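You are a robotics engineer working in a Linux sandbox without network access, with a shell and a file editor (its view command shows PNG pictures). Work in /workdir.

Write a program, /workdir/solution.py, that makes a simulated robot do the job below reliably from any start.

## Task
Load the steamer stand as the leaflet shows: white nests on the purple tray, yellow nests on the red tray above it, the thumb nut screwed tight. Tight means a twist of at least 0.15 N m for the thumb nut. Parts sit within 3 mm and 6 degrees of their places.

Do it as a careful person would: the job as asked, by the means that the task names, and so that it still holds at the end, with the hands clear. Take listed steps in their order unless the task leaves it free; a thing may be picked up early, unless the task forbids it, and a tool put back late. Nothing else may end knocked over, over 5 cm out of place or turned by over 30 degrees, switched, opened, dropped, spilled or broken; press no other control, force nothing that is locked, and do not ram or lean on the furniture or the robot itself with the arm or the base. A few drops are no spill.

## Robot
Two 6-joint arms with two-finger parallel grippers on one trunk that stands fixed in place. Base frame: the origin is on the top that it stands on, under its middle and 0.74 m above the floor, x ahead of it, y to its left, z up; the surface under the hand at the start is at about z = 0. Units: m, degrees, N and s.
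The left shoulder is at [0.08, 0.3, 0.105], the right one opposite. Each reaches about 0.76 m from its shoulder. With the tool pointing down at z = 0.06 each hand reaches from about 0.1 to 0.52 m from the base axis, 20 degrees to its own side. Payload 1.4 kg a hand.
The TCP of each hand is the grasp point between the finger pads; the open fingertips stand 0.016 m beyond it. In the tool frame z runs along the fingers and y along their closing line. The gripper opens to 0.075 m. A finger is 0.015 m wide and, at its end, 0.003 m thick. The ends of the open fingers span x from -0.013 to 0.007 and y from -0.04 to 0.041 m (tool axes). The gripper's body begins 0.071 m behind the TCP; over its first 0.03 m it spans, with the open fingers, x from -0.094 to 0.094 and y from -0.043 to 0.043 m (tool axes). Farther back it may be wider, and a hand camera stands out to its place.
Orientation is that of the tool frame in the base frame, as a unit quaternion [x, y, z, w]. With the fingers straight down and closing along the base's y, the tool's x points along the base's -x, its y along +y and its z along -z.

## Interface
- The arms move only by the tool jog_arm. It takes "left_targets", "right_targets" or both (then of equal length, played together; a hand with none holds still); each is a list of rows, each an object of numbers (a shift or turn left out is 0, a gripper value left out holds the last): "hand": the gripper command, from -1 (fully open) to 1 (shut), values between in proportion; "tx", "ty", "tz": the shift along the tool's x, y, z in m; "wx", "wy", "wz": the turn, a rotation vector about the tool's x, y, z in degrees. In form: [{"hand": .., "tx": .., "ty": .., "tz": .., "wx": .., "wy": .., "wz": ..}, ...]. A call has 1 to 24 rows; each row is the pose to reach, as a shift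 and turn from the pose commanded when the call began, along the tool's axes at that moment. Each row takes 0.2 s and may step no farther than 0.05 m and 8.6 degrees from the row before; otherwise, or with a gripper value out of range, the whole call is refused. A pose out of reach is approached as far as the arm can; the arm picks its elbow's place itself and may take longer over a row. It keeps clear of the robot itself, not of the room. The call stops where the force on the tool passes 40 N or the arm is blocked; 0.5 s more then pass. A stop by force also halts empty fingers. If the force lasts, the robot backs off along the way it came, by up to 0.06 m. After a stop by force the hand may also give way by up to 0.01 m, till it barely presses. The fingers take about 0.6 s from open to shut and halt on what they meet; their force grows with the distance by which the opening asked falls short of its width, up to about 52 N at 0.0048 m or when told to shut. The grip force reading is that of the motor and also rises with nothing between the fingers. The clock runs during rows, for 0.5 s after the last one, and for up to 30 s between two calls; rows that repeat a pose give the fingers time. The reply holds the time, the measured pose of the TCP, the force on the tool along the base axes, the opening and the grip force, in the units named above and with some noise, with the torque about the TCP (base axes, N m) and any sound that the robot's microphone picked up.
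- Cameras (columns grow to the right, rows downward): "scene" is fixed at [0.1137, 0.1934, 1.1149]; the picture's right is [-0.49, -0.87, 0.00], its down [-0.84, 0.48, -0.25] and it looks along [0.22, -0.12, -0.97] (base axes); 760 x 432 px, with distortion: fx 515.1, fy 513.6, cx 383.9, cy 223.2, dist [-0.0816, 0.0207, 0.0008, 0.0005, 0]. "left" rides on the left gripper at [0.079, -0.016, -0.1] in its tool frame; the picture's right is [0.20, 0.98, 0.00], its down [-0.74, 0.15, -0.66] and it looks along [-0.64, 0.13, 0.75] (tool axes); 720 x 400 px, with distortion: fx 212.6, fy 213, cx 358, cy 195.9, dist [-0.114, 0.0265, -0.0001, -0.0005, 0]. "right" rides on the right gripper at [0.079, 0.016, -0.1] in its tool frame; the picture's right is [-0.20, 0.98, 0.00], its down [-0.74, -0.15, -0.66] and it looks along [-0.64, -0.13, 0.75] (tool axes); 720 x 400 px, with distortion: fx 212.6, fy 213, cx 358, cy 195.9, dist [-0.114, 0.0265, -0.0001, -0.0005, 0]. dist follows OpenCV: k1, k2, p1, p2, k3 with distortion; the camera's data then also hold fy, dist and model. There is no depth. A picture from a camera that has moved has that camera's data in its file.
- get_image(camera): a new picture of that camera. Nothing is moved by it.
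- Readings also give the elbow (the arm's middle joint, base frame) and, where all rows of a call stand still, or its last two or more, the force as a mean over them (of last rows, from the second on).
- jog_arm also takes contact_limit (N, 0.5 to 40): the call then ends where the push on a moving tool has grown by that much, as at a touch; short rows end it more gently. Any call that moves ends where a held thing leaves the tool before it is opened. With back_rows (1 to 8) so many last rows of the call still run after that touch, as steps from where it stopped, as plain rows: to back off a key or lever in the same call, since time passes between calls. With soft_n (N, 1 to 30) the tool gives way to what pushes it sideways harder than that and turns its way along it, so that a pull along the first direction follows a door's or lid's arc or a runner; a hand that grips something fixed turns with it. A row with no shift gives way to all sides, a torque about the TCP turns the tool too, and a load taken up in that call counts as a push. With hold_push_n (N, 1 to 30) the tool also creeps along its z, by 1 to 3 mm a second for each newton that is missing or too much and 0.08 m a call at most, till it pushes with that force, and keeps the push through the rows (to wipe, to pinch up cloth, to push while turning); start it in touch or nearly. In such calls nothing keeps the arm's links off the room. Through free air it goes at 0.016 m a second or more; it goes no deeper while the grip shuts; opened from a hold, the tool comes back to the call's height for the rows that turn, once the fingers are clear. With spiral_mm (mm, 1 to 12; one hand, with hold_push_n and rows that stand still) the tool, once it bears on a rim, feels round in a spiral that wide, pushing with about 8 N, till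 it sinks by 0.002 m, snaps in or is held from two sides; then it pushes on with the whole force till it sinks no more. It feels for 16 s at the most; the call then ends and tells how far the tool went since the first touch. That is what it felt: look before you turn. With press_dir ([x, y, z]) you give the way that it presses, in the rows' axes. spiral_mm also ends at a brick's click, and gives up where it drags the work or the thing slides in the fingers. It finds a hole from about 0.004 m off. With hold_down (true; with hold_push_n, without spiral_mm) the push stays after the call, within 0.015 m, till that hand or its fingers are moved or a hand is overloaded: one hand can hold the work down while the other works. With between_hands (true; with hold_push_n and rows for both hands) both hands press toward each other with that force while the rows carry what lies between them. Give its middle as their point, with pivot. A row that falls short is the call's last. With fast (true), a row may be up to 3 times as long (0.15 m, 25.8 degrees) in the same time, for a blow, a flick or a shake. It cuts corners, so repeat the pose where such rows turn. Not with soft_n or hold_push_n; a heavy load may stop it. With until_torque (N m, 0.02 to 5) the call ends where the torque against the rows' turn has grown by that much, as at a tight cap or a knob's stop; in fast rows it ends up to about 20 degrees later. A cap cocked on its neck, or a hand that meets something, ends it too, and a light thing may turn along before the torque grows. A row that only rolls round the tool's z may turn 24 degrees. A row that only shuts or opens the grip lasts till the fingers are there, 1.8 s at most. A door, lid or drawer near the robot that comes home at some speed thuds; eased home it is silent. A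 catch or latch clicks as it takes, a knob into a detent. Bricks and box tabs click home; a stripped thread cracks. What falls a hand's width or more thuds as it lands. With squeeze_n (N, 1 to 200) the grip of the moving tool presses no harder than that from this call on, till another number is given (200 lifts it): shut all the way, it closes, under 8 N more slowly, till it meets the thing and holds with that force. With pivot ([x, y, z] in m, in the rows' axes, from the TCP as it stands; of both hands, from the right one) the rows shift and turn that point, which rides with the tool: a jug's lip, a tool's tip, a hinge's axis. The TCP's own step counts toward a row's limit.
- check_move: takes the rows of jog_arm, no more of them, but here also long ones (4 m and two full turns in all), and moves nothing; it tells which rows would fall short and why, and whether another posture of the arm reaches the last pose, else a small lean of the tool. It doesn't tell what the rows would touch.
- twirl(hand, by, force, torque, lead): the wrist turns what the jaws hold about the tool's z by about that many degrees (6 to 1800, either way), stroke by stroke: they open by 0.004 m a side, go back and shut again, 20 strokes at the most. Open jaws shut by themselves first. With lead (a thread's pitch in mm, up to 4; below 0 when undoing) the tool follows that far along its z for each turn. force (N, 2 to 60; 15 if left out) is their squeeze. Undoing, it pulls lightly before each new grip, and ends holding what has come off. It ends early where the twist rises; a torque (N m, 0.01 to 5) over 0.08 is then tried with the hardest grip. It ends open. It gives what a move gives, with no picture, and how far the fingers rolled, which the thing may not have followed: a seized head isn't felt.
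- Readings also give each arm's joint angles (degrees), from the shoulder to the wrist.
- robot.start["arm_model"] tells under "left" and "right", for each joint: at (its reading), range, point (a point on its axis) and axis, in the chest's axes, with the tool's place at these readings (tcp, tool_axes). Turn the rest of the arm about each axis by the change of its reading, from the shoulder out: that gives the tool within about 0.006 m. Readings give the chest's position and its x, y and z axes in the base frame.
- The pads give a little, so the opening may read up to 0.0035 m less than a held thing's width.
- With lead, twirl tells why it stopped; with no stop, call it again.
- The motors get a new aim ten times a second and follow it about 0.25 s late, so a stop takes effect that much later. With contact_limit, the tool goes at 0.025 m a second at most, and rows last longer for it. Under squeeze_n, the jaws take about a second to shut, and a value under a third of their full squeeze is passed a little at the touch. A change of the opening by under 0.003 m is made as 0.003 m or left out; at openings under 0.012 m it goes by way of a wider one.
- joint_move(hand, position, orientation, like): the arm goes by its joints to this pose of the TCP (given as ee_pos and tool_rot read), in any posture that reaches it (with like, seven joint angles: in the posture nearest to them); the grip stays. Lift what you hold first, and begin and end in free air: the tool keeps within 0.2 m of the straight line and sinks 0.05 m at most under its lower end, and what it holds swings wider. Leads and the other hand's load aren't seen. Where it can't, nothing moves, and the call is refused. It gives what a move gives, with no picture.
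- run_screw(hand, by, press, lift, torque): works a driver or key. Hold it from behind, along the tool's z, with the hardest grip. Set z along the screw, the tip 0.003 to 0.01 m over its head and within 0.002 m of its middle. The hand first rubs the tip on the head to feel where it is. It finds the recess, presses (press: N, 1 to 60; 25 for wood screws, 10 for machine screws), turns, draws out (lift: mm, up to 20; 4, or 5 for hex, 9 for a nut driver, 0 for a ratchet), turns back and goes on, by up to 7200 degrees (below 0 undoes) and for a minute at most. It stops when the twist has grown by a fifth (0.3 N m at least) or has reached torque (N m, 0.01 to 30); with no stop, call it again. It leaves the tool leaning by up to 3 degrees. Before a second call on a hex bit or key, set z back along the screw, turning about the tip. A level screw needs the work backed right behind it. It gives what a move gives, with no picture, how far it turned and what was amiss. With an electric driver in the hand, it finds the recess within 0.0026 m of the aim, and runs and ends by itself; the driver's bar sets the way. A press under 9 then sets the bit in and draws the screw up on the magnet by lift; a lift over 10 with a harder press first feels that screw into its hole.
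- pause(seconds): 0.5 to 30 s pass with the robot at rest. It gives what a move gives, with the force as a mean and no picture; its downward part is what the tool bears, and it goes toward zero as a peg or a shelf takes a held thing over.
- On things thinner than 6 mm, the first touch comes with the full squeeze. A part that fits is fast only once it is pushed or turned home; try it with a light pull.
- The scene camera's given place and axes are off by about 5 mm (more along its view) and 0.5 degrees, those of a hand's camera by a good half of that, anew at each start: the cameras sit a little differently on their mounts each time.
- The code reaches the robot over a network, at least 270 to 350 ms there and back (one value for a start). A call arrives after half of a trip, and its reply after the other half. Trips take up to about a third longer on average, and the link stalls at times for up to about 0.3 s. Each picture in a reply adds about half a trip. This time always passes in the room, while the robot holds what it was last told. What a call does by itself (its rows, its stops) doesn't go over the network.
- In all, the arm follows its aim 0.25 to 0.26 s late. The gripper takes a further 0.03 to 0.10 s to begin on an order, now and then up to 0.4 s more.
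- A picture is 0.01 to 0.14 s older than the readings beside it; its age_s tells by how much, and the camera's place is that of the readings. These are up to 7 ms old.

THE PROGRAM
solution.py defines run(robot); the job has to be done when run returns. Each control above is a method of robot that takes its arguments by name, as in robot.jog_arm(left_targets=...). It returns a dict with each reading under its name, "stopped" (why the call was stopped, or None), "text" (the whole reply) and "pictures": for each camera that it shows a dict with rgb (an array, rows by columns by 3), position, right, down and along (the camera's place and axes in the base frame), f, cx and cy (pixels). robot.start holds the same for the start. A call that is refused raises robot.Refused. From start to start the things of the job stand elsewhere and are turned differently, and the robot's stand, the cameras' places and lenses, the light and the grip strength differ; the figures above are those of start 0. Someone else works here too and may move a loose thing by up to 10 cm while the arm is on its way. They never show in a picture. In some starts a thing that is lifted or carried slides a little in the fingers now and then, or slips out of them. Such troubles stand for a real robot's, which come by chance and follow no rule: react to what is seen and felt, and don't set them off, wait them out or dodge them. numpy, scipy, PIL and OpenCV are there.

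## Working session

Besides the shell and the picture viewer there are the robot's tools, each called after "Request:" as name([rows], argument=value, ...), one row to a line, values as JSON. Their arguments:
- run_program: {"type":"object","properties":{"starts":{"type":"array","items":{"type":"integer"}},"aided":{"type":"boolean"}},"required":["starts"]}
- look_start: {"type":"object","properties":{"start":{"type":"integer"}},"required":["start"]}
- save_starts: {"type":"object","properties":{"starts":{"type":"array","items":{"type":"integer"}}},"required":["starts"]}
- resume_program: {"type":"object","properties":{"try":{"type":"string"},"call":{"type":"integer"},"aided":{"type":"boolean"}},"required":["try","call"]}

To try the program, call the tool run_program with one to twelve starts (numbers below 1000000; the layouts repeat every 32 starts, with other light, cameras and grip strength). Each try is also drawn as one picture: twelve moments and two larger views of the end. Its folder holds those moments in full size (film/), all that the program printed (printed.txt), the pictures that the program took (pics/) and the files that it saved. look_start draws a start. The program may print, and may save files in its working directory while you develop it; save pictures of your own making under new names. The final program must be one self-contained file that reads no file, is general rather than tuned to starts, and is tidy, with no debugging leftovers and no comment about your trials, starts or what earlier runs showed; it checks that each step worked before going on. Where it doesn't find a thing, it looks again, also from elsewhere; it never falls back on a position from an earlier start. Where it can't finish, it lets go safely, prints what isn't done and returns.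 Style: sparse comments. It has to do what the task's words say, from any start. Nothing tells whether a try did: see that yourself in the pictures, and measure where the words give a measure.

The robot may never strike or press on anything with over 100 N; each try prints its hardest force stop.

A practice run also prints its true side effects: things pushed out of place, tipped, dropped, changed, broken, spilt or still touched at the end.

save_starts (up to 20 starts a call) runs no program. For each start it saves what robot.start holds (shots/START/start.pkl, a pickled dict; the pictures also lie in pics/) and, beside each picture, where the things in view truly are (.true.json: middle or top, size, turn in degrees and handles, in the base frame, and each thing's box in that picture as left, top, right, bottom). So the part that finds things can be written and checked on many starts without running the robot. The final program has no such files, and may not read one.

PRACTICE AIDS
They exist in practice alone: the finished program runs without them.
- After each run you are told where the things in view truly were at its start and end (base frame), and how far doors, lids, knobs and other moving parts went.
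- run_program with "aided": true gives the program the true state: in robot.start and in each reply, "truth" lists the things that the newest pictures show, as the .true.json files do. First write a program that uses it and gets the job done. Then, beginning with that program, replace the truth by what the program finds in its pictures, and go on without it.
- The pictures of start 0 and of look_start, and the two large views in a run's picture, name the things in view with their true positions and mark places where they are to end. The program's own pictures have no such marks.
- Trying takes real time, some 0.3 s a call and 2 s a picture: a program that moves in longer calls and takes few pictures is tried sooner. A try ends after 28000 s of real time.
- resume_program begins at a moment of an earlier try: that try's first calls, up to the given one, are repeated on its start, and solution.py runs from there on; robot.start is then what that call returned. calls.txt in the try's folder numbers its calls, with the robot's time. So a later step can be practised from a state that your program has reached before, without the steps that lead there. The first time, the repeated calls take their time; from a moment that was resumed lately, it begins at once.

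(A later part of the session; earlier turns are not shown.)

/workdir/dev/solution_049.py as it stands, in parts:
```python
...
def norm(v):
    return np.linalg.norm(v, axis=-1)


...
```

Request:
run_program(starts=[531,532,533,534,535,536,537,538,539,540,541,542], aided=false)

```text
start 531: the program ran to its end; ended at 1689 s after 777 calls; force stops 0; side effects: none; picture: runs/049_start531/film.png
truly, at the start (base frame, m): steamer stand middle [0.325, 0.059, 0.074], turned -88.0 degrees; purple lined steaming tray middle [0.27, 0.287, 0.025], turned 65.0 degrees; white noodle nest middle [0.478, 0.197, 0.009], turned -107.0 degrees; white noodle nest middle [0.633, 0.369, 0.009], turned -103.0 degrees; white noodle nest middle [0.504, 0.31, 0.009], turned 160.0 degrees; white noodle nest middle [0.494, 0.423, 0.009], turned 48.0 degrees; red lined steaming tray middle [0.307, -0.268, 0.025], turned 73.0 degrees; yellow noodle nest middle [0.467, 0.094, 0.009], turned -130.0 degrees; yellow noodle nest middle [0.494, -0.034, 0.009], turned 151.0 degrees; yellow noodle nest middle [0.497, -0.13, 0.009], turned 157.0 degrees; yellow noodle nest middle [0.608, -0.241, 0.009], turned 116.0 degrees; thumb nut middle [0.227, -0.073, 0.012], turned 57.0 degrees; plunger cap middle [0.375, 0.51, 0.011], turned 90.0 degrees; stiff dough ball middle [0.265, 0.545, 0.023], turned 90.0 degrees; plunger peg middle [0.375, 0.585, 0.053], turned 90.0 degrees; stiff dough ball middle [0.265, 0.605, 0.023], turned 90.0 degrees
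truly, at the end (base frame, m): purple lined steaming tray middle [0.325, 0.052, 0.057], turned 6.0 degrees; red lined steaming tray middle [0.325, 0.053, 0.107], turned 96.0 degrees; yellow noodle nest middle [0.318, 0.112, 0.097], turned -129.0 degrees; yellow noodle nest middle [0.332, -0.005, 0.097], turned -173.0 degrees; yellow noodle nest middle [0.384, 0.059, 0.097], turned -166.0 degrees; yellow noodle nest middle [0.267, 0.047, 0.097], turned 98.0 degrees; thumb nut middle [0.325, 0.053, 0.144], turned 39.0 degrees; stiff dough ball middle [0.265, 0.545, 0.023], turned 90.0 degrees; stiff dough ball middle [0.265, 0.605, 0.023], turned 90.0 degrees; stiff dough ball middle [0.265, 0.665, 0.023], turned 90.0 degrees; plunger peg middle [0.375, 0.585, 0.053], turned 90.0 degrees; plunger cap middle [0.375, 0.51, 0.011], turned 90.0 degrees; knurled collar middle [0.375, 0.675, 0.007], turned 90.0 degrees
the purple tray is not seen in the hand
the fingers missed the white nest
The stand is loaded and the thumb nut is tight.

start 532: the program ran to its end; ended at 1442 s after 649 calls; force stops 0; side effects: none; picture: runs/049_start532/film.png
truly, at the start (base frame, m): steamer stand middle [0.326, 0.059, 0.074], turned -85.0 degrees; purple lined steaming tray middle [0.25, 0.375, 0.025], turned 89.0 degrees; white noodle nest middle [0.51, 0.111, 0.009], turned -146.0 degrees; white noodle nest middle [0.409, 0.218, 0.009], turned 8.0 degrees; white noodle nest middle [0.481, 0.323, 0.009], turned 142.0 degrees; white noodle nest middle [0.636, 0.414, 0.009], turned 84.0 degrees; red lined steaming tray middle [0.267, -0.23, 0.025], turned 159.0 degrees; yellow noodle nest middle [0.485, 0.025, 0.009], turned 92.0 degrees; yellow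 noodle nest middle [0.51, -0.063, 0.009], turned 127.0 degrees; yellow noodle nest middle [0.467, -0.217, 0.009], turned 151.0 degrees; yellow noodle nest middle [0.645, -0.282, 0.009], turned 9.0 degrees; thumb nut middle [0.151, 0.058, 0.012], turned 177.0 degrees; plunger cap middle [0.375, 0.51, 0.011], turned 90.0 degrees; stiff dough ball middle [0.265, 0.545, 0.023], turned 90.0 degrees; plunger peg middle [0.375, 0.585, 0.053], turned 90.0 degrees; steamer leaflet middle [0.671, 0.09, 0.133], turned -91.0 degrees
truly, at the end (base frame, m): purple lined steaming tray middle [0.326, 0.059, 0.057], turned 6.0 degrees; white noodle nest middle [0.332, 0.001, 0.047], turned 81.0 degrees; red lined steaming tray middle [0.327, 0.059, 0.107], turned -85.0 degrees; yellow noodle nest middle [0.385, 0.064, 0.097], turned 126.0 degrees; yellow noodle nest middle [0.322, 0.117, 0.097], turned -163.0 degrees; yellow noodle nest middle [0.332, 0.001, 0.097], turned -139.0 degrees; yellow noodle nest middle [0.269, 0.053, 0.097], turned 33.0 degrees; thumb nut middle [0.326, 0.059, 0.144], turned -168.0 degrees; stiff dough ball middle [0.265, 0.545, 0.023], turned 90.0 degrees; stiff dough ball middle [0.265, 0.605, 0.023], turned 90.0 degrees; stiff dough ball middle [0.265, 0.665, 0.023], turned 90.0 degrees; plunger peg middle [0.375, 0.585, 0.053], turned 90.0 degrees; plunger cap middle [0.375, 0.51, 0.011], turned 90.0 degrees
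The stand is loaded and the thumb nut is tight.

start 533: the program ran to its end; ended at 1349 s after 643 calls; force stops 0; side effects: none; picture: runs/049_start533/film.png
truly, at the start (base frame, m): steamer stand middle [0.21, -0.198, 0.074], turned 84.0 degrees; purple lined steaming tray middle [0.201, 0.067, 0.025], turned -121.0 degrees; white noodle nest middle [0.377, -0.152, 0.009], turned -21.0 degrees; white noodle nest middle [0.455, -0.037, 0.009], turned -23.0 degrees; white noodle nest middle [0.415, 0.047, 0.009], turned 170.0 degrees; white noodle nest middle [0.427, 0.175, 0.009], turned 131.0 degrees; red lined steaming tray middle [0.181, -0.496, 0.025], turned 164.0 degrees; yellow noodle nest middle [0.469, -0.176, 0.009], turned 168.0 degrees; yellow noodle nest middle [0.414, -0.401, 0.009], turned -7.0 degrees; yellow noodle nest middle [0.414, -0.261, 0.009], turned 175.0 degrees; yellow noodle nest middle [0.597, -0.466, 0.009], turned 54.0 degrees; thumb nut middle [0.322, -0.326, 0.012], turned -20.0 degrees; plunger peg middle [0.325, 0.335, 0.053], turned 90.0 degrees; plunger cap middle [0.325, 0.26, 0.011], turned 90.0 degrees; pale plunger bar middle [0.435, 0.39, 0.008], turned -91.0 degrees; knurled collar middle [0.325, 0.425, 0.007], turned 90.0 degrees
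truly, at the end (base frame, m): steamer stand middle [0.21, -0.198, 0.074], turned 84.0 degrees; purple lined steaming tray middle [0.21, -0.199, 0.057], turned -96.0 degrees; white noodle nest middle [0.203, -0.257, 0.047], turned -100.0 degrees; white noodle nest middle [0.151, -0.194, 0.047], turned -33.0 degrees; white noodle nest middle [0.267, -0.206, 0.047], turned 100.0 degrees; white noodle nest middle [0.215, -0.141, 0.047], turned -170.0 degrees; red lined steaming tray middle [0.21, -0.198, 0.107], turned -97.0 degrees; yellow noodle nest middle [0.203, -0.255, 0.097], turned -122.0 degrees; yellow noodle nest middle [0.217, -0.139, 0.097], turned 42.0 degrees; yellow noodle nest middle [0.267, -0.204, 0.097], turned -169.0 degrees; yellow noodle nest middle [0.154, -0.19, 0.097], turned 64.0 degrees; thumb nut middle [0.21, -0.198, 0.144], turned -55.0 degrees; six-sided die ring middle [0.22, 0.72, 0.018], turned -90.0 degrees; stiff dough ball middle [0.215, 0.355, 0.023], turned 90.0 degrees; stiff dough ball middle [0.215, 0.295, 0.023], turned 90.0 degrees
The stand is loaded and the thumb nut is tight.

start 534: the program ran to its end; ended at 1421 s after 632 calls; force stops 0; side effects: none; picture: runs/049_start534/film.png
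truly, at the start (base frame, m): steamer stand middle [0.298, 0.139, 0.074], turned 98.0 degrees; purple lined steaming tray middle [0.29, 0.433, 0.025], turned 8.0 degrees; white noodle nest middle [0.449, 0.233, 0.009], turned -90.0 degrees; white noodle nest middle [0.496, 0.31, 0.009], turned 103.0 degrees; white noodle nest middle [0.506, 0.412, 0.009], turned 163.0 degrees; white noodle nest middle [0.631, 0.5, 0.009], turned -68.0 degrees; red lined steaming tray middle [0.325, -0.129, 0.025], turned 176.0 degrees; yellow noodle nest middle [0.446, 0.149, 0.009], turned -176.0 degrees; yellow noodle nest middle [0.452, 0.054, 0.009], turned 171.0 degrees; yellow noodle nest middle [0.486, -0.068, 0.009], turned 178.0 degrees; yellow noodle nest middle [0.626, -0.13, 0.009], turned -164.0 degrees; thumb nut middle [0.157, 0.106, 0.012], turned 82.0 degrees; steamer leaflet middle [0.675, 0.176, 0.133], turned -89.0 degrees; plunger cap middle [0.375, 0.61, 0.011], turned 90.0 degrees; stiff dough ball middle [0.265, 0.645, 0.023], turned 90.0 degrees; plunger peg middle [0.375, 0.685, 0.053], turned 90.0 degrees
truly, at the end (base frame, m): purple lined steaming tray middle [0.298, 0.139, 0.057], turned -82.0 degrees; red lined steaming tray middle [0.298, 0.139, 0.107], turned -172.0 degrees; yellow noodle nest middle [0.29, 0.195, 0.097], turned 68.0 degrees; yellow noodle nest middle [0.356, 0.146, 0.097], turned 126.0 degrees; yellow noodle nest middle [0.306, 0.08, 0.097], turned -140.0 degrees; yellow noodle nest middle [0.24, 0.131, 0.097], turned -164.0 degrees; thumb nut middle [0.298, 0.139, 0.144], turned 91.0 degrees; stiff dough ball middle [0.265, 0.645, 0.023], turned 90.0 degrees; stiff dough ball middle [0.265, 0.705, 0.023], turned 90.0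 degrees; stiff dough ball middle [0.265, 0.765, 0.023], turned 90.0 degrees; plunger peg middle [0.375, 0.685, 0.053], turned 90.0 degrees; plunger cap middle [0.375, 0.61, 0.011], turned 90.0 degrees
The stand is loaded and the thumb nut is tight.

start 535: the program ran to its end; ended at 1350 s after 627 calls; force stops 0; side effects: none; picture: runs/049_start535/film.png
truly, at the start (base frame, m): steamer stand middle [0.298, -0.187, 0.074], turned -1.0 degrees; purple lined steaming tray middle [0.276, 0.014, 0.025], turned -88.0 degrees; white noodle nest middle [0.442, -0.202, 0.009], turned -174.0 degrees; white noodle nest middle [0.464, -0.093, 0.009], turned 119.0 degrees; white noodle nest middle [0.458, 0.019, 0.009], turned 34.0 degrees; white noodle nest middle [0.562, 0.075, 0.009], turned -146.0 degrees; red lined steaming tray middle [0.215, -0.524, 0.025], turned -151.0 degrees; yellow noodle nest middle [0.412, -0.421, 0.009], turned -163.0 degrees; yellow noodle nest middle [0.443, -0.308, 0.009], turned -111.0 degrees; yellow noodle nest middle [0.362, -0.342, 0.009], turned 1.0 degrees; yellow noodle nest middle [0.474, -0.629, 0.009], turned -98.0 degrees; thumb nut middle [0.165, -0.326, 0.012], turned -168.0 degrees; plunger peg middle [0.375, 0.285, 0.053], turned 90.0 degrees; plunger cap middle [0.375, 0.21, 0.011], turned 90.0 degrees; knurled collar middle [0.375, 0.375, 0.007], turned 90.0 degrees; pale plunger bar middle [0.485, 0.34, 0.008], turned -91.0 degrees
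truly, at the end (base frame, m): steamer stand middle [0.298, -0.187, 0.074], turned -1.0 degrees; purple lined steaming tray middle [0.298, -0.187, 0.057], turned -92.0 degrees; white noodle nest middle [0.296, -0.246, 0.047], turned 126.0 degrees; white noodle nest middle [0.357, -0.19, 0.047], turned 94.0 degrees; white noodle nest middle [0.241, -0.185, 0.047], turned -1.0 degrees; white noodle nest middle [0.301, -0.129, 0.047], turned 150.0 degrees; red lined steaming tray middle [0.298, -0.187, 0.107], turned -91.0 degrees; yellow noodle nest middle [0.355, -0.188, 0.097], turned -117.0 degrees; yellow noodle nest middle [0.3, -0.128, 0.097], turned -56.0 degrees; yellow noodle nest middle [0.241, -0.186, 0.097], turned 23.0 degrees; yellow noodle nest middle [0.296, -0.244, 0.097], turned -7.0 degrees; thumb nut middle [0.298, -0.187, 0.144], turned -118.0 degrees; six-sided die ring middle [0.27, 0.67, 0.018], turned -90.0 degrees; stiff dough ball middle [0.265, 0.365, 0.023], turned 90.0 degrees; stiff dough ball middle [0.265, 0.305, 0.023], turned 90.0 degrees
The stand is loaded and the thumb nut is tight.

start 536: the program ran to its end; ended at 1756 s after 838 calls; force stops 0; side effects: none; picture: runs/049_start536/film.png
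truly, at the start (base frame, m): steamer stand middle [0.233, -0.024, 0.074], turned 80.0 degrees; purple lined steaming tray middle [0.295, 0.228, 0.025], turned 124.0 degrees; white noodle nest middle [0.386, 0.027, 0.009], turned -154.0 degrees; white noodle nest middle [0.493, 0.309, 0.009], turned 111.0 degrees; white noodle nest middle [0.506, 0.155, 0.009], turned 140.0 degrees; white noodle nest middle [0.578, 0.279, 0.009], turned 166.0 degrees; red lined steaming tray middle [0.299, -0.351, 0.025], turned 177.0 degrees; yellow noodle nest middle [0.389, -0.181, 0.009], turned 12.0 degrees; yellow noodle nest middle [0.516, -0.156, 0.009], turned -101.0 degrees; yellow noodle nest middle [0.589, -0.292, 0.009], turned -140.0 degrees; yellow noodle nest middle [0.537, -0.442, 0.009], turned 95.0 degrees; thumb nut middle [0.314, -0.178, 0.012], turned 47.0 degrees; plunger cap middle [0.375, 0.41, 0.011], turned 90.0 degrees; plunger peg middle [0.375, 0.485, 0.053], turned 90.0 degrees; stiff dough ball middle [0.265, 0.445, 0.023], turned 90.0 degrees; stiff dough ball middle [0.265, 0.505, 0.023], turned 90.0 degrees
truly, at the end (base frame, m): steamer stand middle [0.19, 0.006, 0.074], turned 77.0 degrees; purple lined steaming tray middle [0.19, 0.005, 0.057], turned 76.0 degrees; white noodle nest middle [0.133, 0.02, 0.047], turned -80.0 degrees; white noodle nest middle [0.176, -0.052, 0.047], turned 40.0 degrees; white noodle nest middle [0.246, -0.007, 0.047], turned -76.0 degrees; white noodle nest middle [0.202, 0.061, 0.047], turned 71.0 degrees; red lined steaming tray middle [0.189, 0.006, 0.107], turned -103.0 degrees; yellow noodle nest middle [0.246, -0.006, 0.097], turned 22.0 degrees; yellow noodle nest middle [0.134, 0.018, 0.097],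 turned 124.0 degrees; yellow noodle nest middle [0.176, -0.05, 0.097], turned -135.0 degrees; yellow noodle nest middle [0.202, 0.063, 0.097], turned -171.0 degrees; thumb nut middle [0.19, 0.006, 0.144], turned 68.0 degrees; stiff dough ball middle [0.265, 0.565, 0.023], turned 90.0 degrees; stiff dough ball middle [0.265, 0.505, 0.023], turned 90.0 degrees; stiff dough ball middle [0.265, 0.445, 0.023], turned 90.0 degrees; plunger peg middle [0.375, 0.485, 0.053], turned 90.0 degrees
something has moved while the arms were calibrated
The stand is loaded and the thumb nut is tight.

start 537: the program ran to its end; ended at 1281 s after 603 calls; force stops 0; side effects: none; picture: runs/049_start537/film.png
truly, at the start (base frame, m): steamer stand middle [0.342, 0.169, 0.074], turned -87.0 degrees; purple lined steaming tray middle [0.287, 0.43, 0.025], turned -6.0 degrees; white noodle nest middle [0.495, 0.165, 0.009], turned -169.0 degrees; white noodle nest middle [0.144, 0.14, 0.009], turned 75.0 degrees; white noodle nest middle [0.465, 0.382, 0.009], turned 42.0 degrees; white noodle nest middle [0.445, 0.524, 0.009], turned 14.0 degrees; red lined steaming tray middle [0.278, -0.14, 0.025], turned -101.0 degrees; yellow noodle nest middle [0.503, 0.287, 0.009], turned 168.0 degrees; yellow noodle nest middle [0.503, 0.034, 0.009], turned 128.0 degrees; yellow noodle nest middle [0.541, -0.082, 0.009], turned -165.0 degrees; yellow noodle nest middle [0.577, -0.195, 0.009], turned 112.0 degrees; thumb nut middle [0.173, 0.057, 0.012], turned 132.0 degrees; steamer leaflet middle [0.666, 0.219, 0.133], turned -92.0 degrees; plunger cap middle [0.375, 0.61, 0.011], turned 90.0 degrees; stiff dough ball middle [0.265, 0.645, 0.023], turned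 90.0 degrees; plunger peg middle [0.375, 0.685, 0.053], turned 90.0 degrees
truly, at the end (base frame, m): purple lined steaming tray middle [0.342, 0.168, 0.057], turned -88.0 degrees; red lined steaming tray middle [0.343, 0.168, 0.107], turned -88.0 degrees; yellow noodle nest middle [0.341, 0.226, 0.097], turned 143.0 degrees; yellow noodle nest middle [0.402, 0.171, 0.097], turned 145.0 degrees; yellow noodle nest middle [0.345, 0.112, 0.097], turned -137.0 degrees; yellow noodle nest middle [0.286, 0.168, 0.097], turned 150.0 degrees; thumb nut middle [0.343, 0.169, 0.144], turned 158.0 degrees; stiff dough ball middle [0.265, 0.645, 0.023], turned 90.0 degrees; stiff dough ball middle [0.265, 0.705, 0.023], turned 90.0 degrees; stiff dough ball middle [0.265, 0.765, 0.023], turned 90.0 degrees; plunger peg middle [0.375, 0.685, 0.053], turned 90.0 degrees; plunger cap middle [0.375, 0.61, 0.011], turned 90.0 degrees
The stand is loaded and the thumb nut is tight.

start 538: the program ran to its end; ended at 1698 s after 789 calls; force stops 0; side effects: none; picture: runs/049_start538/film.png
truly, at the start (base frame, m): steamer stand middle [0.333, 0.059, 0.074], turned -82.0 degrees; purple lined steaming tray middle [0.224, 0.384, 0.025], turned 3.0 degrees; white noodle nest middle [0.563, 0.421, 0.009], turned 89.0 degrees; white noodle nest middle [0.502, 0.223, 0.009], turned -36.0 degrees; white noodle nest middle [0.332, 0.226, 0.009], turned 0.0 degrees; white noodle nest middle [0.448, 0.381, 0.009], turned 21.0 degrees; red lined steaming tray middle [0.248, -0.197, 0.025], turned -95.0 degrees; yellow noodle nest middle [0.471, 0.107, 0.009], turned 1.0 degrees; yellow noodle nest middle [0.498, -0.095, 0.009], turned 127.0 degrees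; yellow noodle nest middle [0.497, -0.217, 0.009], turned -18.0 degrees; yellow noodle nest middle [0.357, -0.373, 0.009], turned -158.0 degrees; thumb nut middle [0.119, 0.036, 0.012], turned 151.0 degrees; plunger cap middle [0.375, 0.51, 0.011], turned 90.0 degrees; stiff dough ball middle [0.265, 0.545, 0.023], turned 90.0 degrees; plunger peg middle [0.375, 0.585, 0.053], turned 90.0 degrees; steamer leaflet middle [0.671, 0.099, 0.133], turned -93.0 degrees
truly, at the end (base frame, m): purple lined steaming tray middle [0.334, 0.059, 0.057], turned -81.0 degrees; red lined steaming tray middle [0.334, 0.059, 0.107], turned -81.0 degrees; yellow noodle nest middle [0.324, 0.115, 0.097], turned 3.0 degrees; yellow noodle nest middle [0.39, 0.068, 0.097], turned 172.0 degrees; yellow noodle nest middle [0.277, 0.049, 0.097], turned 1.0 degrees; yellow noodle nest middle [0.343, 0.001, 0.097], turned -62.0 degrees; thumb nut middle [0.334, 0.059, 0.144], turned 159.0 degrees; stiff dough ball middle [0.265, 0.545, 0.023], turned 90.0 degrees; stiff dough ball middle [0.265, 0.605, 0.023], turned 90.0 degrees; stiff dough ball middle [0.265, 0.665, 0.023], turned 90.0 degrees; plunger peg middle [0.375, 0.585, 0.053], turned 90.0 degrees; plunger cap middle [0.375, 0.51, 0.011], turned 90.0 degrees; knurled collar middle [0.375, 0.675, 0.007], turned 90.0 degrees
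something has moved while the arms were calibrated
The stand is loaded and the thumb nut is tight.

start 539: the program ran to its end; ended at 1393 s after 620 calls; force stops 0; side effects: none; picture: runs/049_start539/film.png
truly, at the start (base frame, m): steamer stand middle [0.268, 0.004, 0.074], turned -100.0 degrees; purple lined steaming tray middle [0.25, 0.238, 0.025], turned -71.0 degrees; white noodle nest middle [0.41, 0.001, 0.009], turned 83.0 degrees; white noodle nest middle [0.442, 0.096, 0.009], turned 136.0 degrees; white noodle nest middle [0.431, 0.208, 0.009], turned 162.0 degrees; white noodle nest middle [0.563, 0.257, 0.009], turned 157.0 degrees; red lined steaming tray middle [0.258, -0.37, 0.025], turned 158.0 degrees; yellow noodle nest middle [0.357, -0.172, 0.009], turned 79.0 degrees; yellow noodle nest middle [0.45, -0.184, 0.009], turned 136.0 degrees; yellow noodle nest middle [0.492, -0.292, 0.009], turned 16.0 degrees; yellow noodle nest middle [0.614, -0.381, 0.009], turned -8.0 degrees; thumb nut middle [0.234, -0.139, 0.012], turned -82.0 degrees; plunger cap middle [0.325, 0.41, 0.011], turned 90.0 degrees; plunger peg middle [0.325, 0.485, 0.053], turned 90.0 degrees; stiff dough ball middle [0.215, 0.445, 0.023], turned 90.0 degrees; pale plunger bar middle [0.435, 0.54, 0.008], turned -91.0 degrees
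truly, at the end (base frame, m): purple lined steaming tray middle [0.269, 0.004, 0.057], turned -100.0 degrees; red lined steaming tray middle [0.269, 0.004, 0.107], turned -100.0 degrees; yellow noodle nest middle [0.327, -0.005, 0.097], turned 86.0 degrees; yellow noodle nest middle [0.279, 0.062, 0.097], turned -159.0 degrees; yellow noodle nest middle [0.259, -0.053, 0.097], turned 152.0 degrees; yellow noodle nest middle [0.213, 0.014, 0.097], turned 2.0 degrees; thumb nut middle [0.268, 0.004, 0.144], turned -118.0 degrees; stiff dough ball middle [0.215, 0.445, 0.023], turned 90.0 degrees; plunger peg middle [0.325, 0.485, 0.053], turned 90.0 degrees; knurled collar middle [0.325, 0.575, 0.007], turned 90.0 degrees; plunger cap middle [0.325, 0.41, 0.011], turned 90.0 degrees
The stand is loaded and the thumb nut is tight.

start 540: the program ran to its end; ended at 1341 s after 644 calls; force stops 0; side effects: none; picture: runs/049_start540/film.png
truly, at the start (base frame, m): steamer stand middle [0.335, -0.247, 0.074], turned -102.0 degrees; purple lined steaming tray middle [0.324, 0.061, 0.025], turned -6.0 degrees; white noodle nest middle [0.474, -0.186, 0.009], turned 91.0 degrees; white noodle nest middle [0.499, -0.071, 0.009], turned 143.0 degrees; white noodle nest middle [0.571, 0.047, 0.009], turned 102.0 degrees; white noodle nest middle [0.568, 0.141, 0.009], turned -8.0 degrees; red lined steaming tray middle [0.228, -0.531, 0.025], turned -50.0 degrees; yellow noodle nest middle [0.512, -0.335, 0.009], turned 152.0 degrees; yellow noodle nest middle [0.431, -0.599, 0.009], turned -157.0 degrees; yellow noodle nest middle [0.424, -0.483, 0.009], turned 61.0 degrees; yellow noodle nest middle [0.578, -0.523, 0.009], turned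 164.0 degrees; thumb nut middle [0.176, -0.299, 0.012], turned 61.0 degrees; plunger peg middle [0.375, 0.285, 0.053], turned 90.0 degrees; knurled collar middle [0.375, 0.375, 0.007], turned 90.0 degrees; plunger cap middle [0.375, 0.21, 0.011], turned 90.0 degrees; pale plunger bar middle [0.485, 0.34, 0.008], turned -91.0 degrees
truly, at the end (base frame, m): steamer stand middle [0.335, -0.247, 0.074], turned -102.0 degrees; purple lined steaming tray middle [0.334, -0.246, 0.057], turned -12.0 degrees; white noodle nest middle [0.321, -0.303, 0.047], turned -32.0 degrees; white noodle nest middle [0.39, -0.259, 0.047], turned 113.0 degrees; white noodle nest middle [0.346, -0.189, 0.047], turned 60.0 degrees; white noodle nest middle [0.278, -0.234, 0.047], turned -36.0 degrees; red lined steaming tray middle [0.335, -0.246, 0.107], turned -12.0 degrees; yellow noodle nest middle [0.348, -0.189, 0.097], turned -144.0 degrees; yellow noodle nest middle [0.392, -0.257, 0.097], turned -108.0 degrees; yellow noodle nest middle [0.279, -0.235, 0.097], turned 93.0 degrees; yellow noodle nest middle [0.324, -0.302, 0.097], turned -136.0 degrees; thumb nut middle [0.335, -0.247, 0.144], turned 12.0 degrees; six-sided die ring middle [0.27, 0.67, 0.018], turned -90.0 degrees; stiff dough ball middle [0.265, 0.365, 0.023], turned 90.0 degrees; stiff dough ball middle [0.265, 0.305, 0.023], turned 90.0 degrees
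The stand is loaded and the thumb nut is tight.

start 541: the program ran to its end; ended at 1434 s after 680 calls; force stops 0; side effects: none; picture: runs/049_start541/film.png
truly, at the start (base frame, m): steamer stand middle [0.349, 0.07, 0.074], turned -91.0 degrees; purple lined steaming tray middle [0.321, 0.284, 0.025], turned -6.0 degrees; white noodle nest middle [0.487, 0.078, 0.009], turned -93.0 degrees; white noodle nest middle [0.189, 0.066, 0.009], turned 161.0 degrees; white noodle nest middle [0.505, 0.188, 0.009], turned 76.0 degrees; white noodle nest middle [0.531, 0.338, 0.009], turned 126.0 degrees; red lined steaming tray middle [0.325, -0.186, 0.025], turned -93.0 degrees; yellow noodle nest middle [0.485, -0.031, 0.009], turned 90.0 degrees; yellow noodle nest middle [0.495, -0.118, 0.009], turned 130.0 degrees; yellow noodle nest middle [0.514, -0.225, 0.009], turned 172.0 degrees; yellow noodle nest middle [0.407, -0.413, 0.009], turned -129.0 degrees; thumb nut middle [0.104, -0.004, 0.012], turned 106.0 degrees; plunger cap middle [0.375, 0.46, 0.011], turned 90.0 degrees; plunger peg middle [0.375, 0.535, 0.053], turned 90.0 degrees; stiff dough ball middle [0.265, 0.495, 0.023], turned 90.0 degrees; stiff dough ball middle [0.265, 0.555, 0.023], turned 90.0 degrees
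truly, at the end (base frame, m): purple lined steaming tray middle [0.349, 0.07, 0.057], turned -2.0 degrees; red lined steaming tray middle [0.349, 0.07, 0.107], turned -92.0 degrees; yellow noodle nest middle [0.351, 0.128, 0.097], turned 60.0 degrees; yellow noodle nest middle [0.292, 0.071, 0.097], turned 138.0 degrees; yellow noodle nest middle [0.406, 0.068, 0.097], turned -165.0 degrees; yellow noodle nest middle [0.347, 0.013, 0.097], turned -46.0 degrees; thumb nut middle [0.349, 0.07, 0.144], turned -31.0 degrees; stiff dough ball middle [0.265, 0.555, 0.023], turned 90.0 degrees; stiff dough ball middle [0.265, 0.495, 0.023], turned 90.0 degrees; stiff dough ball middle [0.265, 0.615, 0.023], turned 90.0 degrees; plunger peg middle [0.375, 0.535, 0.053], turned 90.0 degrees; knurled collar middle [0.375, 0.625, 0.007], turned 90.0 degrees; plunger cap middle [0.375, 0.46, 0.011], turned 90.0 degrees
The stand is loaded and the thumb nut is tight.

start 542: the program ran to its end; ended at 1314 s after 594 calls; force stops 0; side effects: none; picture: runs/049_start542/film.png
truly, at the start (base frame, m): steamer stand middle [0.327, 0.114, 0.074], turned -88.0 degrees; purple lined steaming tray middle [0.312, 0.36, 0.025], turned -91.0 degrees; white noodle nest middle [0.509, 0.116, 0.009], turned 91.0 degrees; white noodle nest middle [0.472, 0.207, 0.009], turned 131.0 degrees; white noodle nest middle [0.479, 0.339, 0.009], turned 120.0 degrees; white noodle nest middle [0.588, 0.421, 0.009], turned -154.0 degrees; red lined steaming tray middle [0.263, -0.211, 0.025], turned -111.0 degrees; yellow noodle nest middle [0.467, 0.02, 0.009], turned 100.0 degrees; yellow noodle nest middle [0.513, -0.069, 0.009], turned -163.0 degrees; yellow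 noodle nest middle [0.5, -0.149, 0.009], turned 177.0 degrees; yellow noodle nest middle [0.479, -0.271, 0.009], turned 113.0 degrees; thumb nut middle [0.162, 0.052, 0.012], turned -175.0 degrees; plunger cap middle [0.375, 0.51, 0.011], turned 90.0 degrees; stiff dough ball middle [0.265, 0.545, 0.023], turned 90.0 degrees; plunger peg middle [0.375, 0.585, 0.053], turned 90.0 degrees; stiff dough ball middle [0.265, 0.605, 0.023], turned 90.0 degrees
truly, at the end (base frame, m): purple lined steaming tray middle [0.327, 0.114, 0.057], turned -178.0 degrees; white noodle nest middle [0.33, 0.056, 0.047], turned 72.0 degrees; white noodle nest middle [0.269, 0.112, 0.047], turned -168.0 degrees; red lined steaming tray middle [0.327, 0.114, 0.107], turned -89.0 degrees; yellow noodle nest middle [0.327, 0.173, 0.097], turned 64.0 degrees; yellow noodle nest middle [0.386, 0.116, 0.097], turned -134.0 degrees; yellow noodle nest middle [0.27, 0.114, 0.097], turned -168.0 degrees; yellow noodle nest middle [0.329, 0.057, 0.097], turned -177.0 degrees; thumb nut middle [0.327, 0.114, 0.144], turned -162.0 degrees; stiff dough ball middle [0.265, 0.545, 0.023], turned 90.0 degrees; stiff dough ball middle [0.265, 0.605, 0.023], turned 90.0 degrees; stiff dough ball middle [0.265, 0.665, 0.023], turned 90.0 degrees; plunger peg middle [0.375, 0.585, 0.053], turned 90.0 degrees; plunger cap middle [0.375, 0.51, 0.011], turned 90.0 degrees
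The stand is loaded and the thumb nut is tight.
```

```bash
cd /workdir && cat dev/end040.py | head -60; cat dev/whites.py; ls runs/049_start531; cat runs/049_start531/printed.txt
```

```text
import numpy as np
# start: stand(x,y,yaw), purple(x,y,z,yaw), red(...), white[], yellow[], nut
R={
459:((.303,.063,-2),(.303,.063,.057,-92),(.303,.064,.107,-93),[],[(.306,.122),(.361,.061),(.246,.068),(.299,.007)],(.303,.063,.144)),
460:((.327,.16,-93),(.327,.16,.057,86),(.327,.16,.107,-3),[],[(.332,.219),(.324,.102),(.386,.157),(.27,.163)],(.327,.16,.144)),
461:((.352,-.217,-91),(.352,-.217,.057,179),(.353,-.217,.107,-1),[(.411,-.219),(.353,-.159),(.352,-.276),(.293,-.215)],[(.412,-.218),(.352,-.275),(.354,-.158),(.296,-.215)],(.352,-.217,.144)),
462:((.365,-.232,-91),(.365,-.232,.057,89),(.365,-.232,.107,89),[(.423,-.232),(.364,-.29),(.308,-.23),(.365,-.173)],[(.308,-.231),(.364,-.289),(.366,-.173),(.423,-.233)],(.365,-.232,.144)),
463:((.349,.071,-89),(.348,.071,.057,1),(.349,.07,.107,-179),[(.29,.07)],[(.408,.071),(.347,.127),(.349,.011),(.291,.069)],(.349,.071,.144)),
464:((.322,-.115,-81),(.322,-.115,.057,10),(.323,-.115,.107,-81),[(.333,-.173),(.265,-.124),(.379,-.105),(.312,-.057)],[(.266,-.124),(.314,-.057),(.332,-.173),(.379,-.106)],(.322,-.115,.144)),
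465:((.273,.214,-120),(.273,.213,.057,-120),(.273,.213,.107,150),[],[(.324,.184),(.301,.264),(.243,.164),(.224,.242)],(.273,.214,.144)),
467:((.325,.059,-88),(.324,.059,.057,2),(.325,.059,.107,93),[],[(.321,.117),(.329,0),(.383,.061),(.267,.055)],(.325,.059,.144)),
468:((.326,.059,-85),(.327,.059,.057,5),(.327,.058,.107,-175),[(.27,.053),(.333,.001)],[(.385,.063),(.332,0),(.269,.052),(.322,.115)],(.326,.059,.144)),
469:((.21,-.198,84),(.21,-.199,.057,-96),(.21,-.198,.107,174),[(.268,-.205),(.153,-.192),(.203,-.255),(.215,-.141)],[(.154,-.191),(.217,-.139),(.268,-.204),(.204,-.255)],(.21,-.198,.144)),
470:((.298,.139,98),(.298,.139,.057,-82),(.298,.139,.107,-172),[(.307,.081)],[(.291,.195),(.356,.147),(.305,.081),(.24,.131)],(.298,.139,.144)),
471:((.298,-.187,-1),(.298,-.188,.057,-91),(.298,-.188,.107,-91),[],[(.357,-.188),(.299,-.131),(.241,-.187),(.297,-.247)],(.298,-.187,.144)),
}
def off(tray,nests):
    a=np.radians(tray[3]+90*np.arange(4)); p=np.array(tray[:2])+.058*np.c_[np.cos(a),np.sin(a)]
    return [round(1000*np.linalg.norm(p-n,axis=1).min(),1) for n in np.array(nests).reshape(-1,2)]
for k,(s,p,r,w,y,n) in R.items():
    w9=lambda a:(a+45)%90-45
    print(k,'trays mm',[round(1000*np.hypot(t[0]-s[0],t[1]-s[1]),1) for t in (p,r,n)],'deg',w9(p[3]-s[2]),w9(r[3]-s[2]),'white',*off(p,w),'| yellow',*off(r,y))
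import sys,glob,json,cv2,numpy as np
run=sys.argv[1]; tiles=[]
for d in sorted(glob.glob(f'runs/{run}_start*/')):
    best=None
    for f in sorted(glob.glob(d+'pics/*_left.png')+glob.glob(d+'pics/*_right.png')):
        j=json.load(open(f[:-3]+'json'))
        if j['position'][2]<.2: continue
        im=cv2.imread(f); h=cv2.cvtColor(im,cv2.COLOR_BGR2HSV)
        pur=(h[...,0]>138)&(h[...,0]<171)&(h[...,1]>90)&(h[...,2]>40)
        red=((h[...,0]>174)|(h[...,0]<4))&(h[...,1]>150)&(h[...,2]>50)
        if pur.mean()>.014:
            ys,xs=np.nonzero(pur); x0,x1=np.percentile(xs,[1,99]).astype(int); y0,y1=np.percentile(ys,[1,99]).astype(int)
            box=np.s_[max(0,y0-35):y1+35,max(0,x0-35):x1+35]
            if red[box].sum()<.3*pur.sum(): best=(f,im[box])
    t=cv2.resize(best[1],(300,280)); cv2.putText(t,d[-4:-1]+' '+best[0].split('/')[-1],(2,14),0,.5,(0,255,0),1); tiles.append(t)
while len(tiles)%4: tiles.append(np.zeros_like(tiles[0]))
cv2.imwrite('dev/m2.png',np.vstack([np.hstack(tiles[i:i+4]) for i in range(0,len(tiles),4)]))
calls.txt
film
film.png
pics
printed.txt
solution.py
the purple tray is not seen in the hand
the fingers missed the white nest
The stand is loaded and the thumb nut is tight.
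```

```bash
cd /workdir && cat > dev/end049.py <<'EOF'
import numpy as np
R={
531:((.325,.053,-88),(.325,.052,.057,6),(.325,.053,.107,96),[],[(.318,.112),(.332,-.005),(.384,.059),(.267,.047)],(.325,.053,.144)),
532:((.326,.059,-85),(.326,.059,.057,6),(.327,.059,.107,-85),[(.332,.001)],[(.385,.064),(.322,.117),(.332,.001),(.269,.053)],(.326,.059,.144)),
533:((.21,-.198,84),(.21,-.199,.057,-96),(.21,-.198,.107,-97),[(.203,-.257),(.151,-.194),(.267,-.206),(.215,-.141)],[(.203,-.255),(.217,-.139),(.267,-.204),(.154,-.19)],(.21,-.198,.144)),
534:((.298,.139,98),(.298,.139,.057,-82),(.298,.139,.107,-172),[],[(.29,.195),(.356,.146),(.306,.08),(.24,.131)],(.298,.139,.144)),
535:((.298,-.187,-1),(.298,-.187,.057,-92),(.298,-.187,.107,-91),[(.296,-.246),(.357,-.19),(.241,-.185),(.301,-.129)],[(.355,-.188),(.3,-.128),(.241,-.186),(.296,-.244)],(.298,-.187,.144)),
536:((.19,.006,77),(.19,.005,.057,76),(.189,.006,.107,-103),[(.133,.02),(.176,-.052),(.246,-.007),(.202,.061)],[(.246,-.006),(.134,.018),(.176,-.05),(.202,.063)],(.19,.006,.144)),
537:((.342,.169,-87),(.342,.168,.057,-88),(.343,.168,.107,-88),[],[(.341,.226),(.402,.171),(.345,.112),(.286,.168)],(.343,.169,.144)),
538:((.333,.059,-82),(.334,.059,.057,-81),(.334,.059,.107,-81),[],[(.324,.115),(.39,.068),(.277,.049),(.343,.001)],(.334,.059,.144)),
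539:((.268,.004,-100),(.269,.004,.057,-100),(.269,.004,.107,-100),[],[(.327,-.005),(.279,.062),(.259,-.053),(.213,.014)],(.268,.004,.144)),
540:((.335,-.247,-102),(.334,-.246,.057,-12),(.335,-.246,.107,-12),[(.321,-.303),(.39,-.259),(.346,-.189),(.278,-.234)],[(.348,-.189),(.392,-.257),(.279,-.235),(.324,-.302)],(.335,-.247,.144)),
541:((.349,.07,-91),(.349,.07,.057,-2),(.349,.07,.107,-92),[],[(.351,.128),(.292,.071),(.406,.068),(.347,.013)],(.349,.07,.144)),
542:((.327,.114,-88),(.327,.114,.057,-178),(.327,.114,.107,-89),[(.33,.056),(.269,.112)],[(.327,.173),(.386,.116),(.27,.114),(.329,.057)],(.327,.114,.144)),
}
def off(tray,nests):
    a=np.radians(tray[3]+90*np.arange(4)); p=np.array(tray[:2])+.058*np.c_[np.cos(a),np.sin(a)]
    return [round(float(1000*np.linalg.norm(p-n,axis=1).min()),1) for n in np.array(nests).reshape(-1,2)]
for k,(s,p,r,w,y,n) in R.items():
    w9=lambda a:(a+45)%90-45
    print(k,'trays mm',[round(float(1000*np.hypot(t[0]-s[0],t[1]-s[1])),1) for t in (p,r,n)],'deg',w9(p[3]-s[2]),w9(r[3]-s[2]),'white',*off(p,w),'| yellow',*off(r,y))
EOF
python dev/end049.py; python dev/whites.py 049
```

```text
531 trays mm [1.0, 0.0, 0.0] deg 4 4 white | yellow 1.6 1.0 1.3 0.3
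532 trays mm [0.0, 1.0, 0.0] deg 1 0 white 0.3 | yellow 0.2 0.2 0.2 1.0
533 trays mm [1.0, 0.0, 0.0] deg 0 -1 white 1.0 1.7 1.2 1.1 | yellow 0.6 1.4 1.2 1.8
534 trays mm [0.0, 0.0, 0.0] deg 0 0 white | yellow 1.4 1.2 1.6 0.6
535 trays mm [0.0, 0.0, 0.0] deg -1 0 white 1.0 1.4 1.0 1.0 | yellow 1.0 1.4 1.0 1.4
536 trays mm [1.0, 1.0, 0.0] deg -1 0 white 1.2 0.7 2.1 2.1 | yellow 1.2 1.8 0.5 0.5
537 trays mm [1.0, 1.4, 1.0] deg -1 -1 white | yellow 0.0 1.4 2.0 2.2
538 trays mm [1.0, 1.0, 1.0] deg 1 1 white | yellow 1.6 1.3 1.0 0.7
539 trays mm [1.0, 1.0, 0.0] deg 0 0 white | yellow 1.4 0.9 0.1 1.1
540 trays mm [1.4, 1.0, 0.0] deg 0 0 white 1.0 1.2 0.3 0.7 | yellow 1.0 1.1 1.3 1.3
541 trays mm [0.0, 0.0, 0.0] deg -1 -1 white | yellow 0.0 1.4 1.0 1.0
542 trays mm [0.0, 0.0, 0.0] deg 0 -1 white 1.0 0.0 | yellow 1.4 1.4 1.4 1.4
```

View /workdir/dev/m2.png

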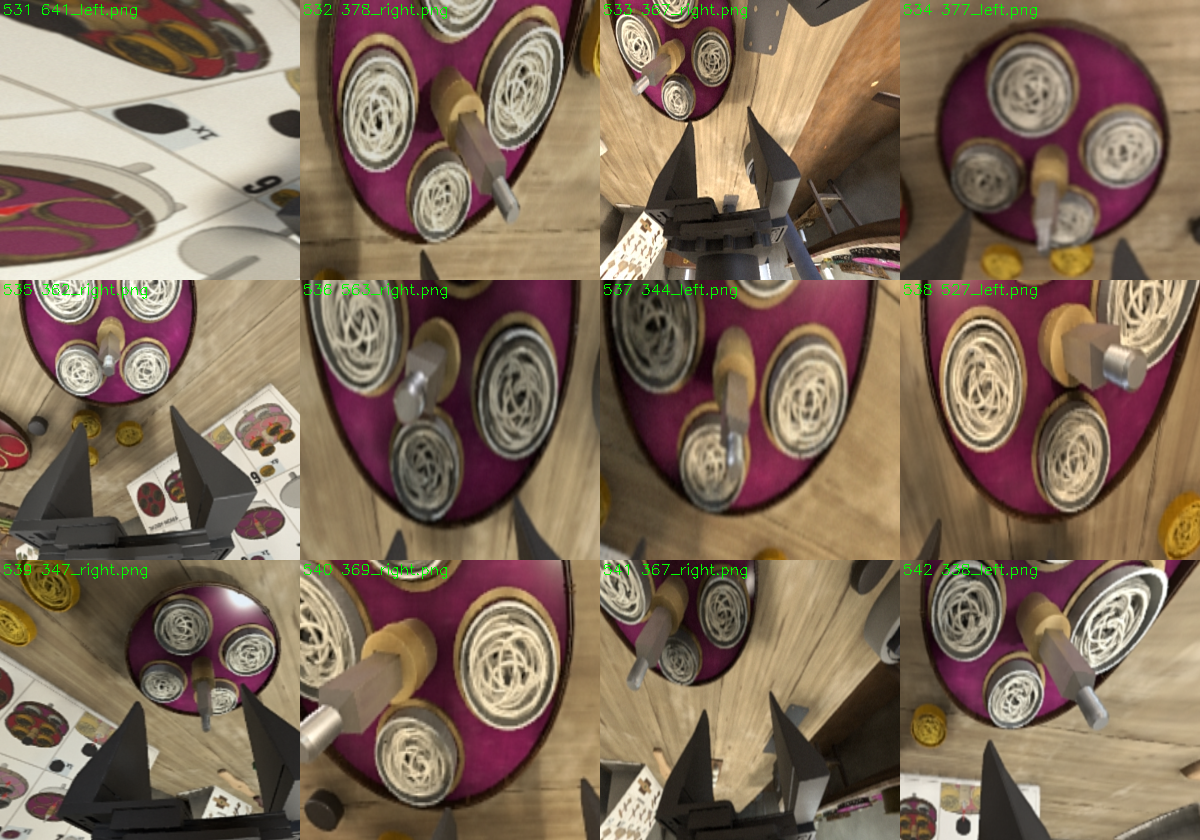

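View /workdir/runs/049_start531/film.png

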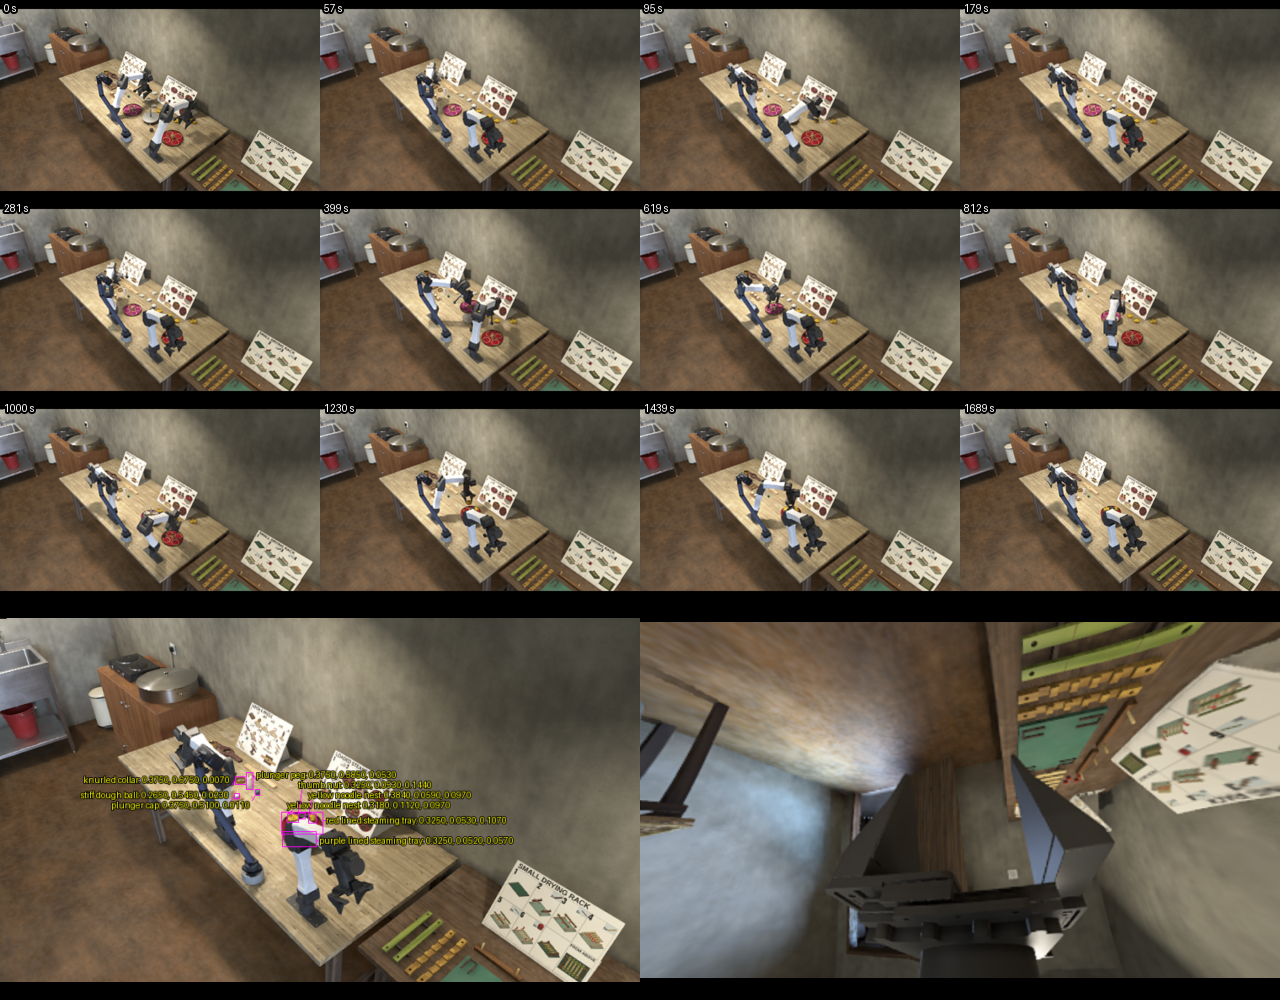

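```bash
cd /workdir && cat dev/strip.py; cat dev/upics.py; sed -n 1,5p runs/049_start531/calls.txt; awk 'NR>=130 && NR<=260' runs/049_start531/calls.txt | cut -c1-110 | head -140
```

```text
import sys,glob,cv2,numpy as np
d,a,b,out=sys.argv[1],int(sys.argv[2]),int(sys.argv[3]),sys.argv[4]; n=int(sys.argv[5]) if len(sys.argv)>5 else 12
fs=sorted(glob.glob(f'runs/{d}/pics/*_left.png')+glob.glob(f'runs/{d}/pics/*_right.png'))
fs=[f for f in fs if a<=int(f.split('/')[-1].split('_')[0])<=b]
print(len(fs),[f.split('/')[-1][:-4] for f in fs])
fs=[fs[i] for i in np.unique(np.linspace(0,len(fs)-1,n).round().astype(int))]
tiles=[]
for f in fs:
    t=cv2.resize(cv2.imread(f),(396,220)); cv2.putText(t,f.split('/')[-1],(2,14),0,.5,(0,255,0),1); tiles.append(t)
while len(tiles)%3: tiles.append(np.zeros_like(tiles[0]))
cv2.imwrite(out,np.vstack([np.hstack(tiles[i:i+3]) for i in range(0,len(tiles),3)]))
# usage: upics.py run t0 t1 [step]  -> sheet of an unaided run's pictures between these times
import sys,glob,cv2,numpy as np,re
run,t0,t1=sys.argv[1],float(sys.argv[2]),float(sys.argv[3]); step=int(sys.argv[4]) if len(sys.argv)>4 else 1
T={int(l.split()[0]):float(l.split()[1]) for l in open(f'/workdir/runs/{run}/calls.txt')}
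fs=[(int(f.split('/')[-1].split('_')[0]),f) for f in glob.glob(f'/workdir/runs/{run}/pics/*.png')]
fs=[(n,f) for n,f in sorted(fs) if n in T and t0<=T[n]<=t1][::step]
ims=[]
for n,f in fs:
    im=cv2.rotate(cv2.imread(f),cv2.ROTATE_180)[40:,160:560]
    im=cv2.resize(im,(266,240),interpolation=cv2.INTER_AREA); cv2.putText(im,f'#{n} {T[n]:.0f}s {f.split("_")[-1][0]}',(3,14),0,.5,(0,255,0),1); ims.append(im)
while len(ims)%6: ims.append(0*ims[0])
cv2.imwrite('/workdir/dev/m1.png',np.vstack([np.hstack(ims[i:i+6]) for i in range(0,len(ims),6)])); print(len(fs))
1 0.9 s joint_move
2 4.0 s jog_arm
3 8.7 s jog_arm
4 9.7 s joint_move
5 12.9 s jog_arm
130 300.1 s get_image
131 303.9 s jog_arm
132 304.9 s jog_arm
133 305.2 s get_image
134 309.9 s jog_arm
135 314.4 s jog_arm
136 315.5 s jog_arm
137 315.8 s get_image
138 319.3 s jog_arm
139 320.4 s jog_arm
140 320.7 s get_image
141 324.2 s jog_arm
142 325.2 s jog_arm
143 325.5 s get_image
144 336.0 s jog_arm
145 341.1 s jog_arm
146 345.8 s jog_arm
147 346.8 s jog_arm
148 347.1 s get_image
149 350.1 s jog_arm
150 351.1 s jog_arm
151 351.5 s get_image
152 356.2 s jog_arm
153 357.3 s jog_arm
154 357.6 s get_image
155 362.7 s jog_arm
156 363.0 s get_image
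157 366.4 s jog_arm
158 366.7 s get_image
159 368.7 s jog_arm
160 369.0 s get_image
161 371.0 s jog_arm
162 371.3 s get_image
163 374.5 s jog_arm
164 376.8 s jog_arm
165 377.1 s get_image
166 381.4 s jog_arm
167 385.1 s jog_arm
168 390.0 s jog_arm
169 394.6 s jog_arm
170 395.6 s jog_arm
171 396.0 s get_image
172 396.6 s get_image
173 398.6 s jog_arm
174 400.2 s jog_arm
175 402.6 s jog_arm
176 403.0 s get_image
177 405.8 s jog_arm
178 406.1 s get_image
179 408.0 s jog_arm
180 408.3 s get_image
181 410.2 s jog_arm
182 412.4 s jog_arm
183 412.7 s get_image
184 415.5 s jog_arm
185 415.8 s get_image
186 417.7 s jog_arm
187 419.3 s jog_arm
188 420.9 s jog_arm
189 424.0 s jog_arm
190 424.3 s get_image
191 428.8 s jog_arm
192 429.1 s get_image
193 434.7 s jog_arm
194 435.0 s get_image
195 438.2 s jog_arm
196 438.5 s get_image
197 443.4 s jog_arm
198 443.7 s get_image
199 447.8 s jog_arm
200 448.1 s get_image
201 452.9 s jog_arm
202 453.3 s get_image
203 457.8 s jog_arm
204 458.0 s get_image
205 462.7 s jog_arm
206 463.0 s get_image
207 466.1 s jog_arm
208 466.4 s get_image
209 469.8 s jog_arm
210 470.1 s get_image
211 475.5 s jog_arm
212 480.1 s jog_arm
213 484.9 s jog_arm
214 485.2 s get_image
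215 487.7 s jog_arm
216 490.1 s jog_arm
217 492.5 s jog_arm
218 494.9 s jog_arm
219 496.2 s jog_arm
220 498.6 s jog_arm
221 498.9 s get_image
222 504.4 s jog_arm
223 505.4 s jog_arm
224 505.7 s get_image
225 509.1 s jog_arm
226 510.2 s jog_arm
227 510.5 s get_image
228 514.3 s jog_arm
229 515.4 s jog_arm
230 515.7 s get_image
231 520.3 s jog_arm
232 524.7 s jog_arm
233 525.8 s jog_arm
234 526.1 s get_image
235 529.5 s jog_arm
236 530.6 s jog_arm
237 530.9 s get_image
238 534.3 s jog_arm
239 535.3 s jog_arm
240 535.6 s get_image
241 539.3 s jog_arm
242 543.2 s jog_arm
243 546.8 s jog_arm
244 547.8 s jog_arm
245 548.1 s get_image
246 551.8 s jog_arm
247 552.8 s jog_arm
248 553.1 s get_image
249 557.0 s jog_arm
250 558.0 s jog_arm
251 558.3 s get_image
252 563.0 s jog_arm
253 567.4 s jog_arm
254 568.4 s jog_arm
255 568.8 s get_image
256 572.2 s jog_arm
257 573.3 s jog_arm
258 573.6 s get_image
259 577.0 s jog_arm
260 578.0 s jog_arm
```

```bash
cd /workdir && python dev/upics.py 049_start531 355 500
```

```text
22
```

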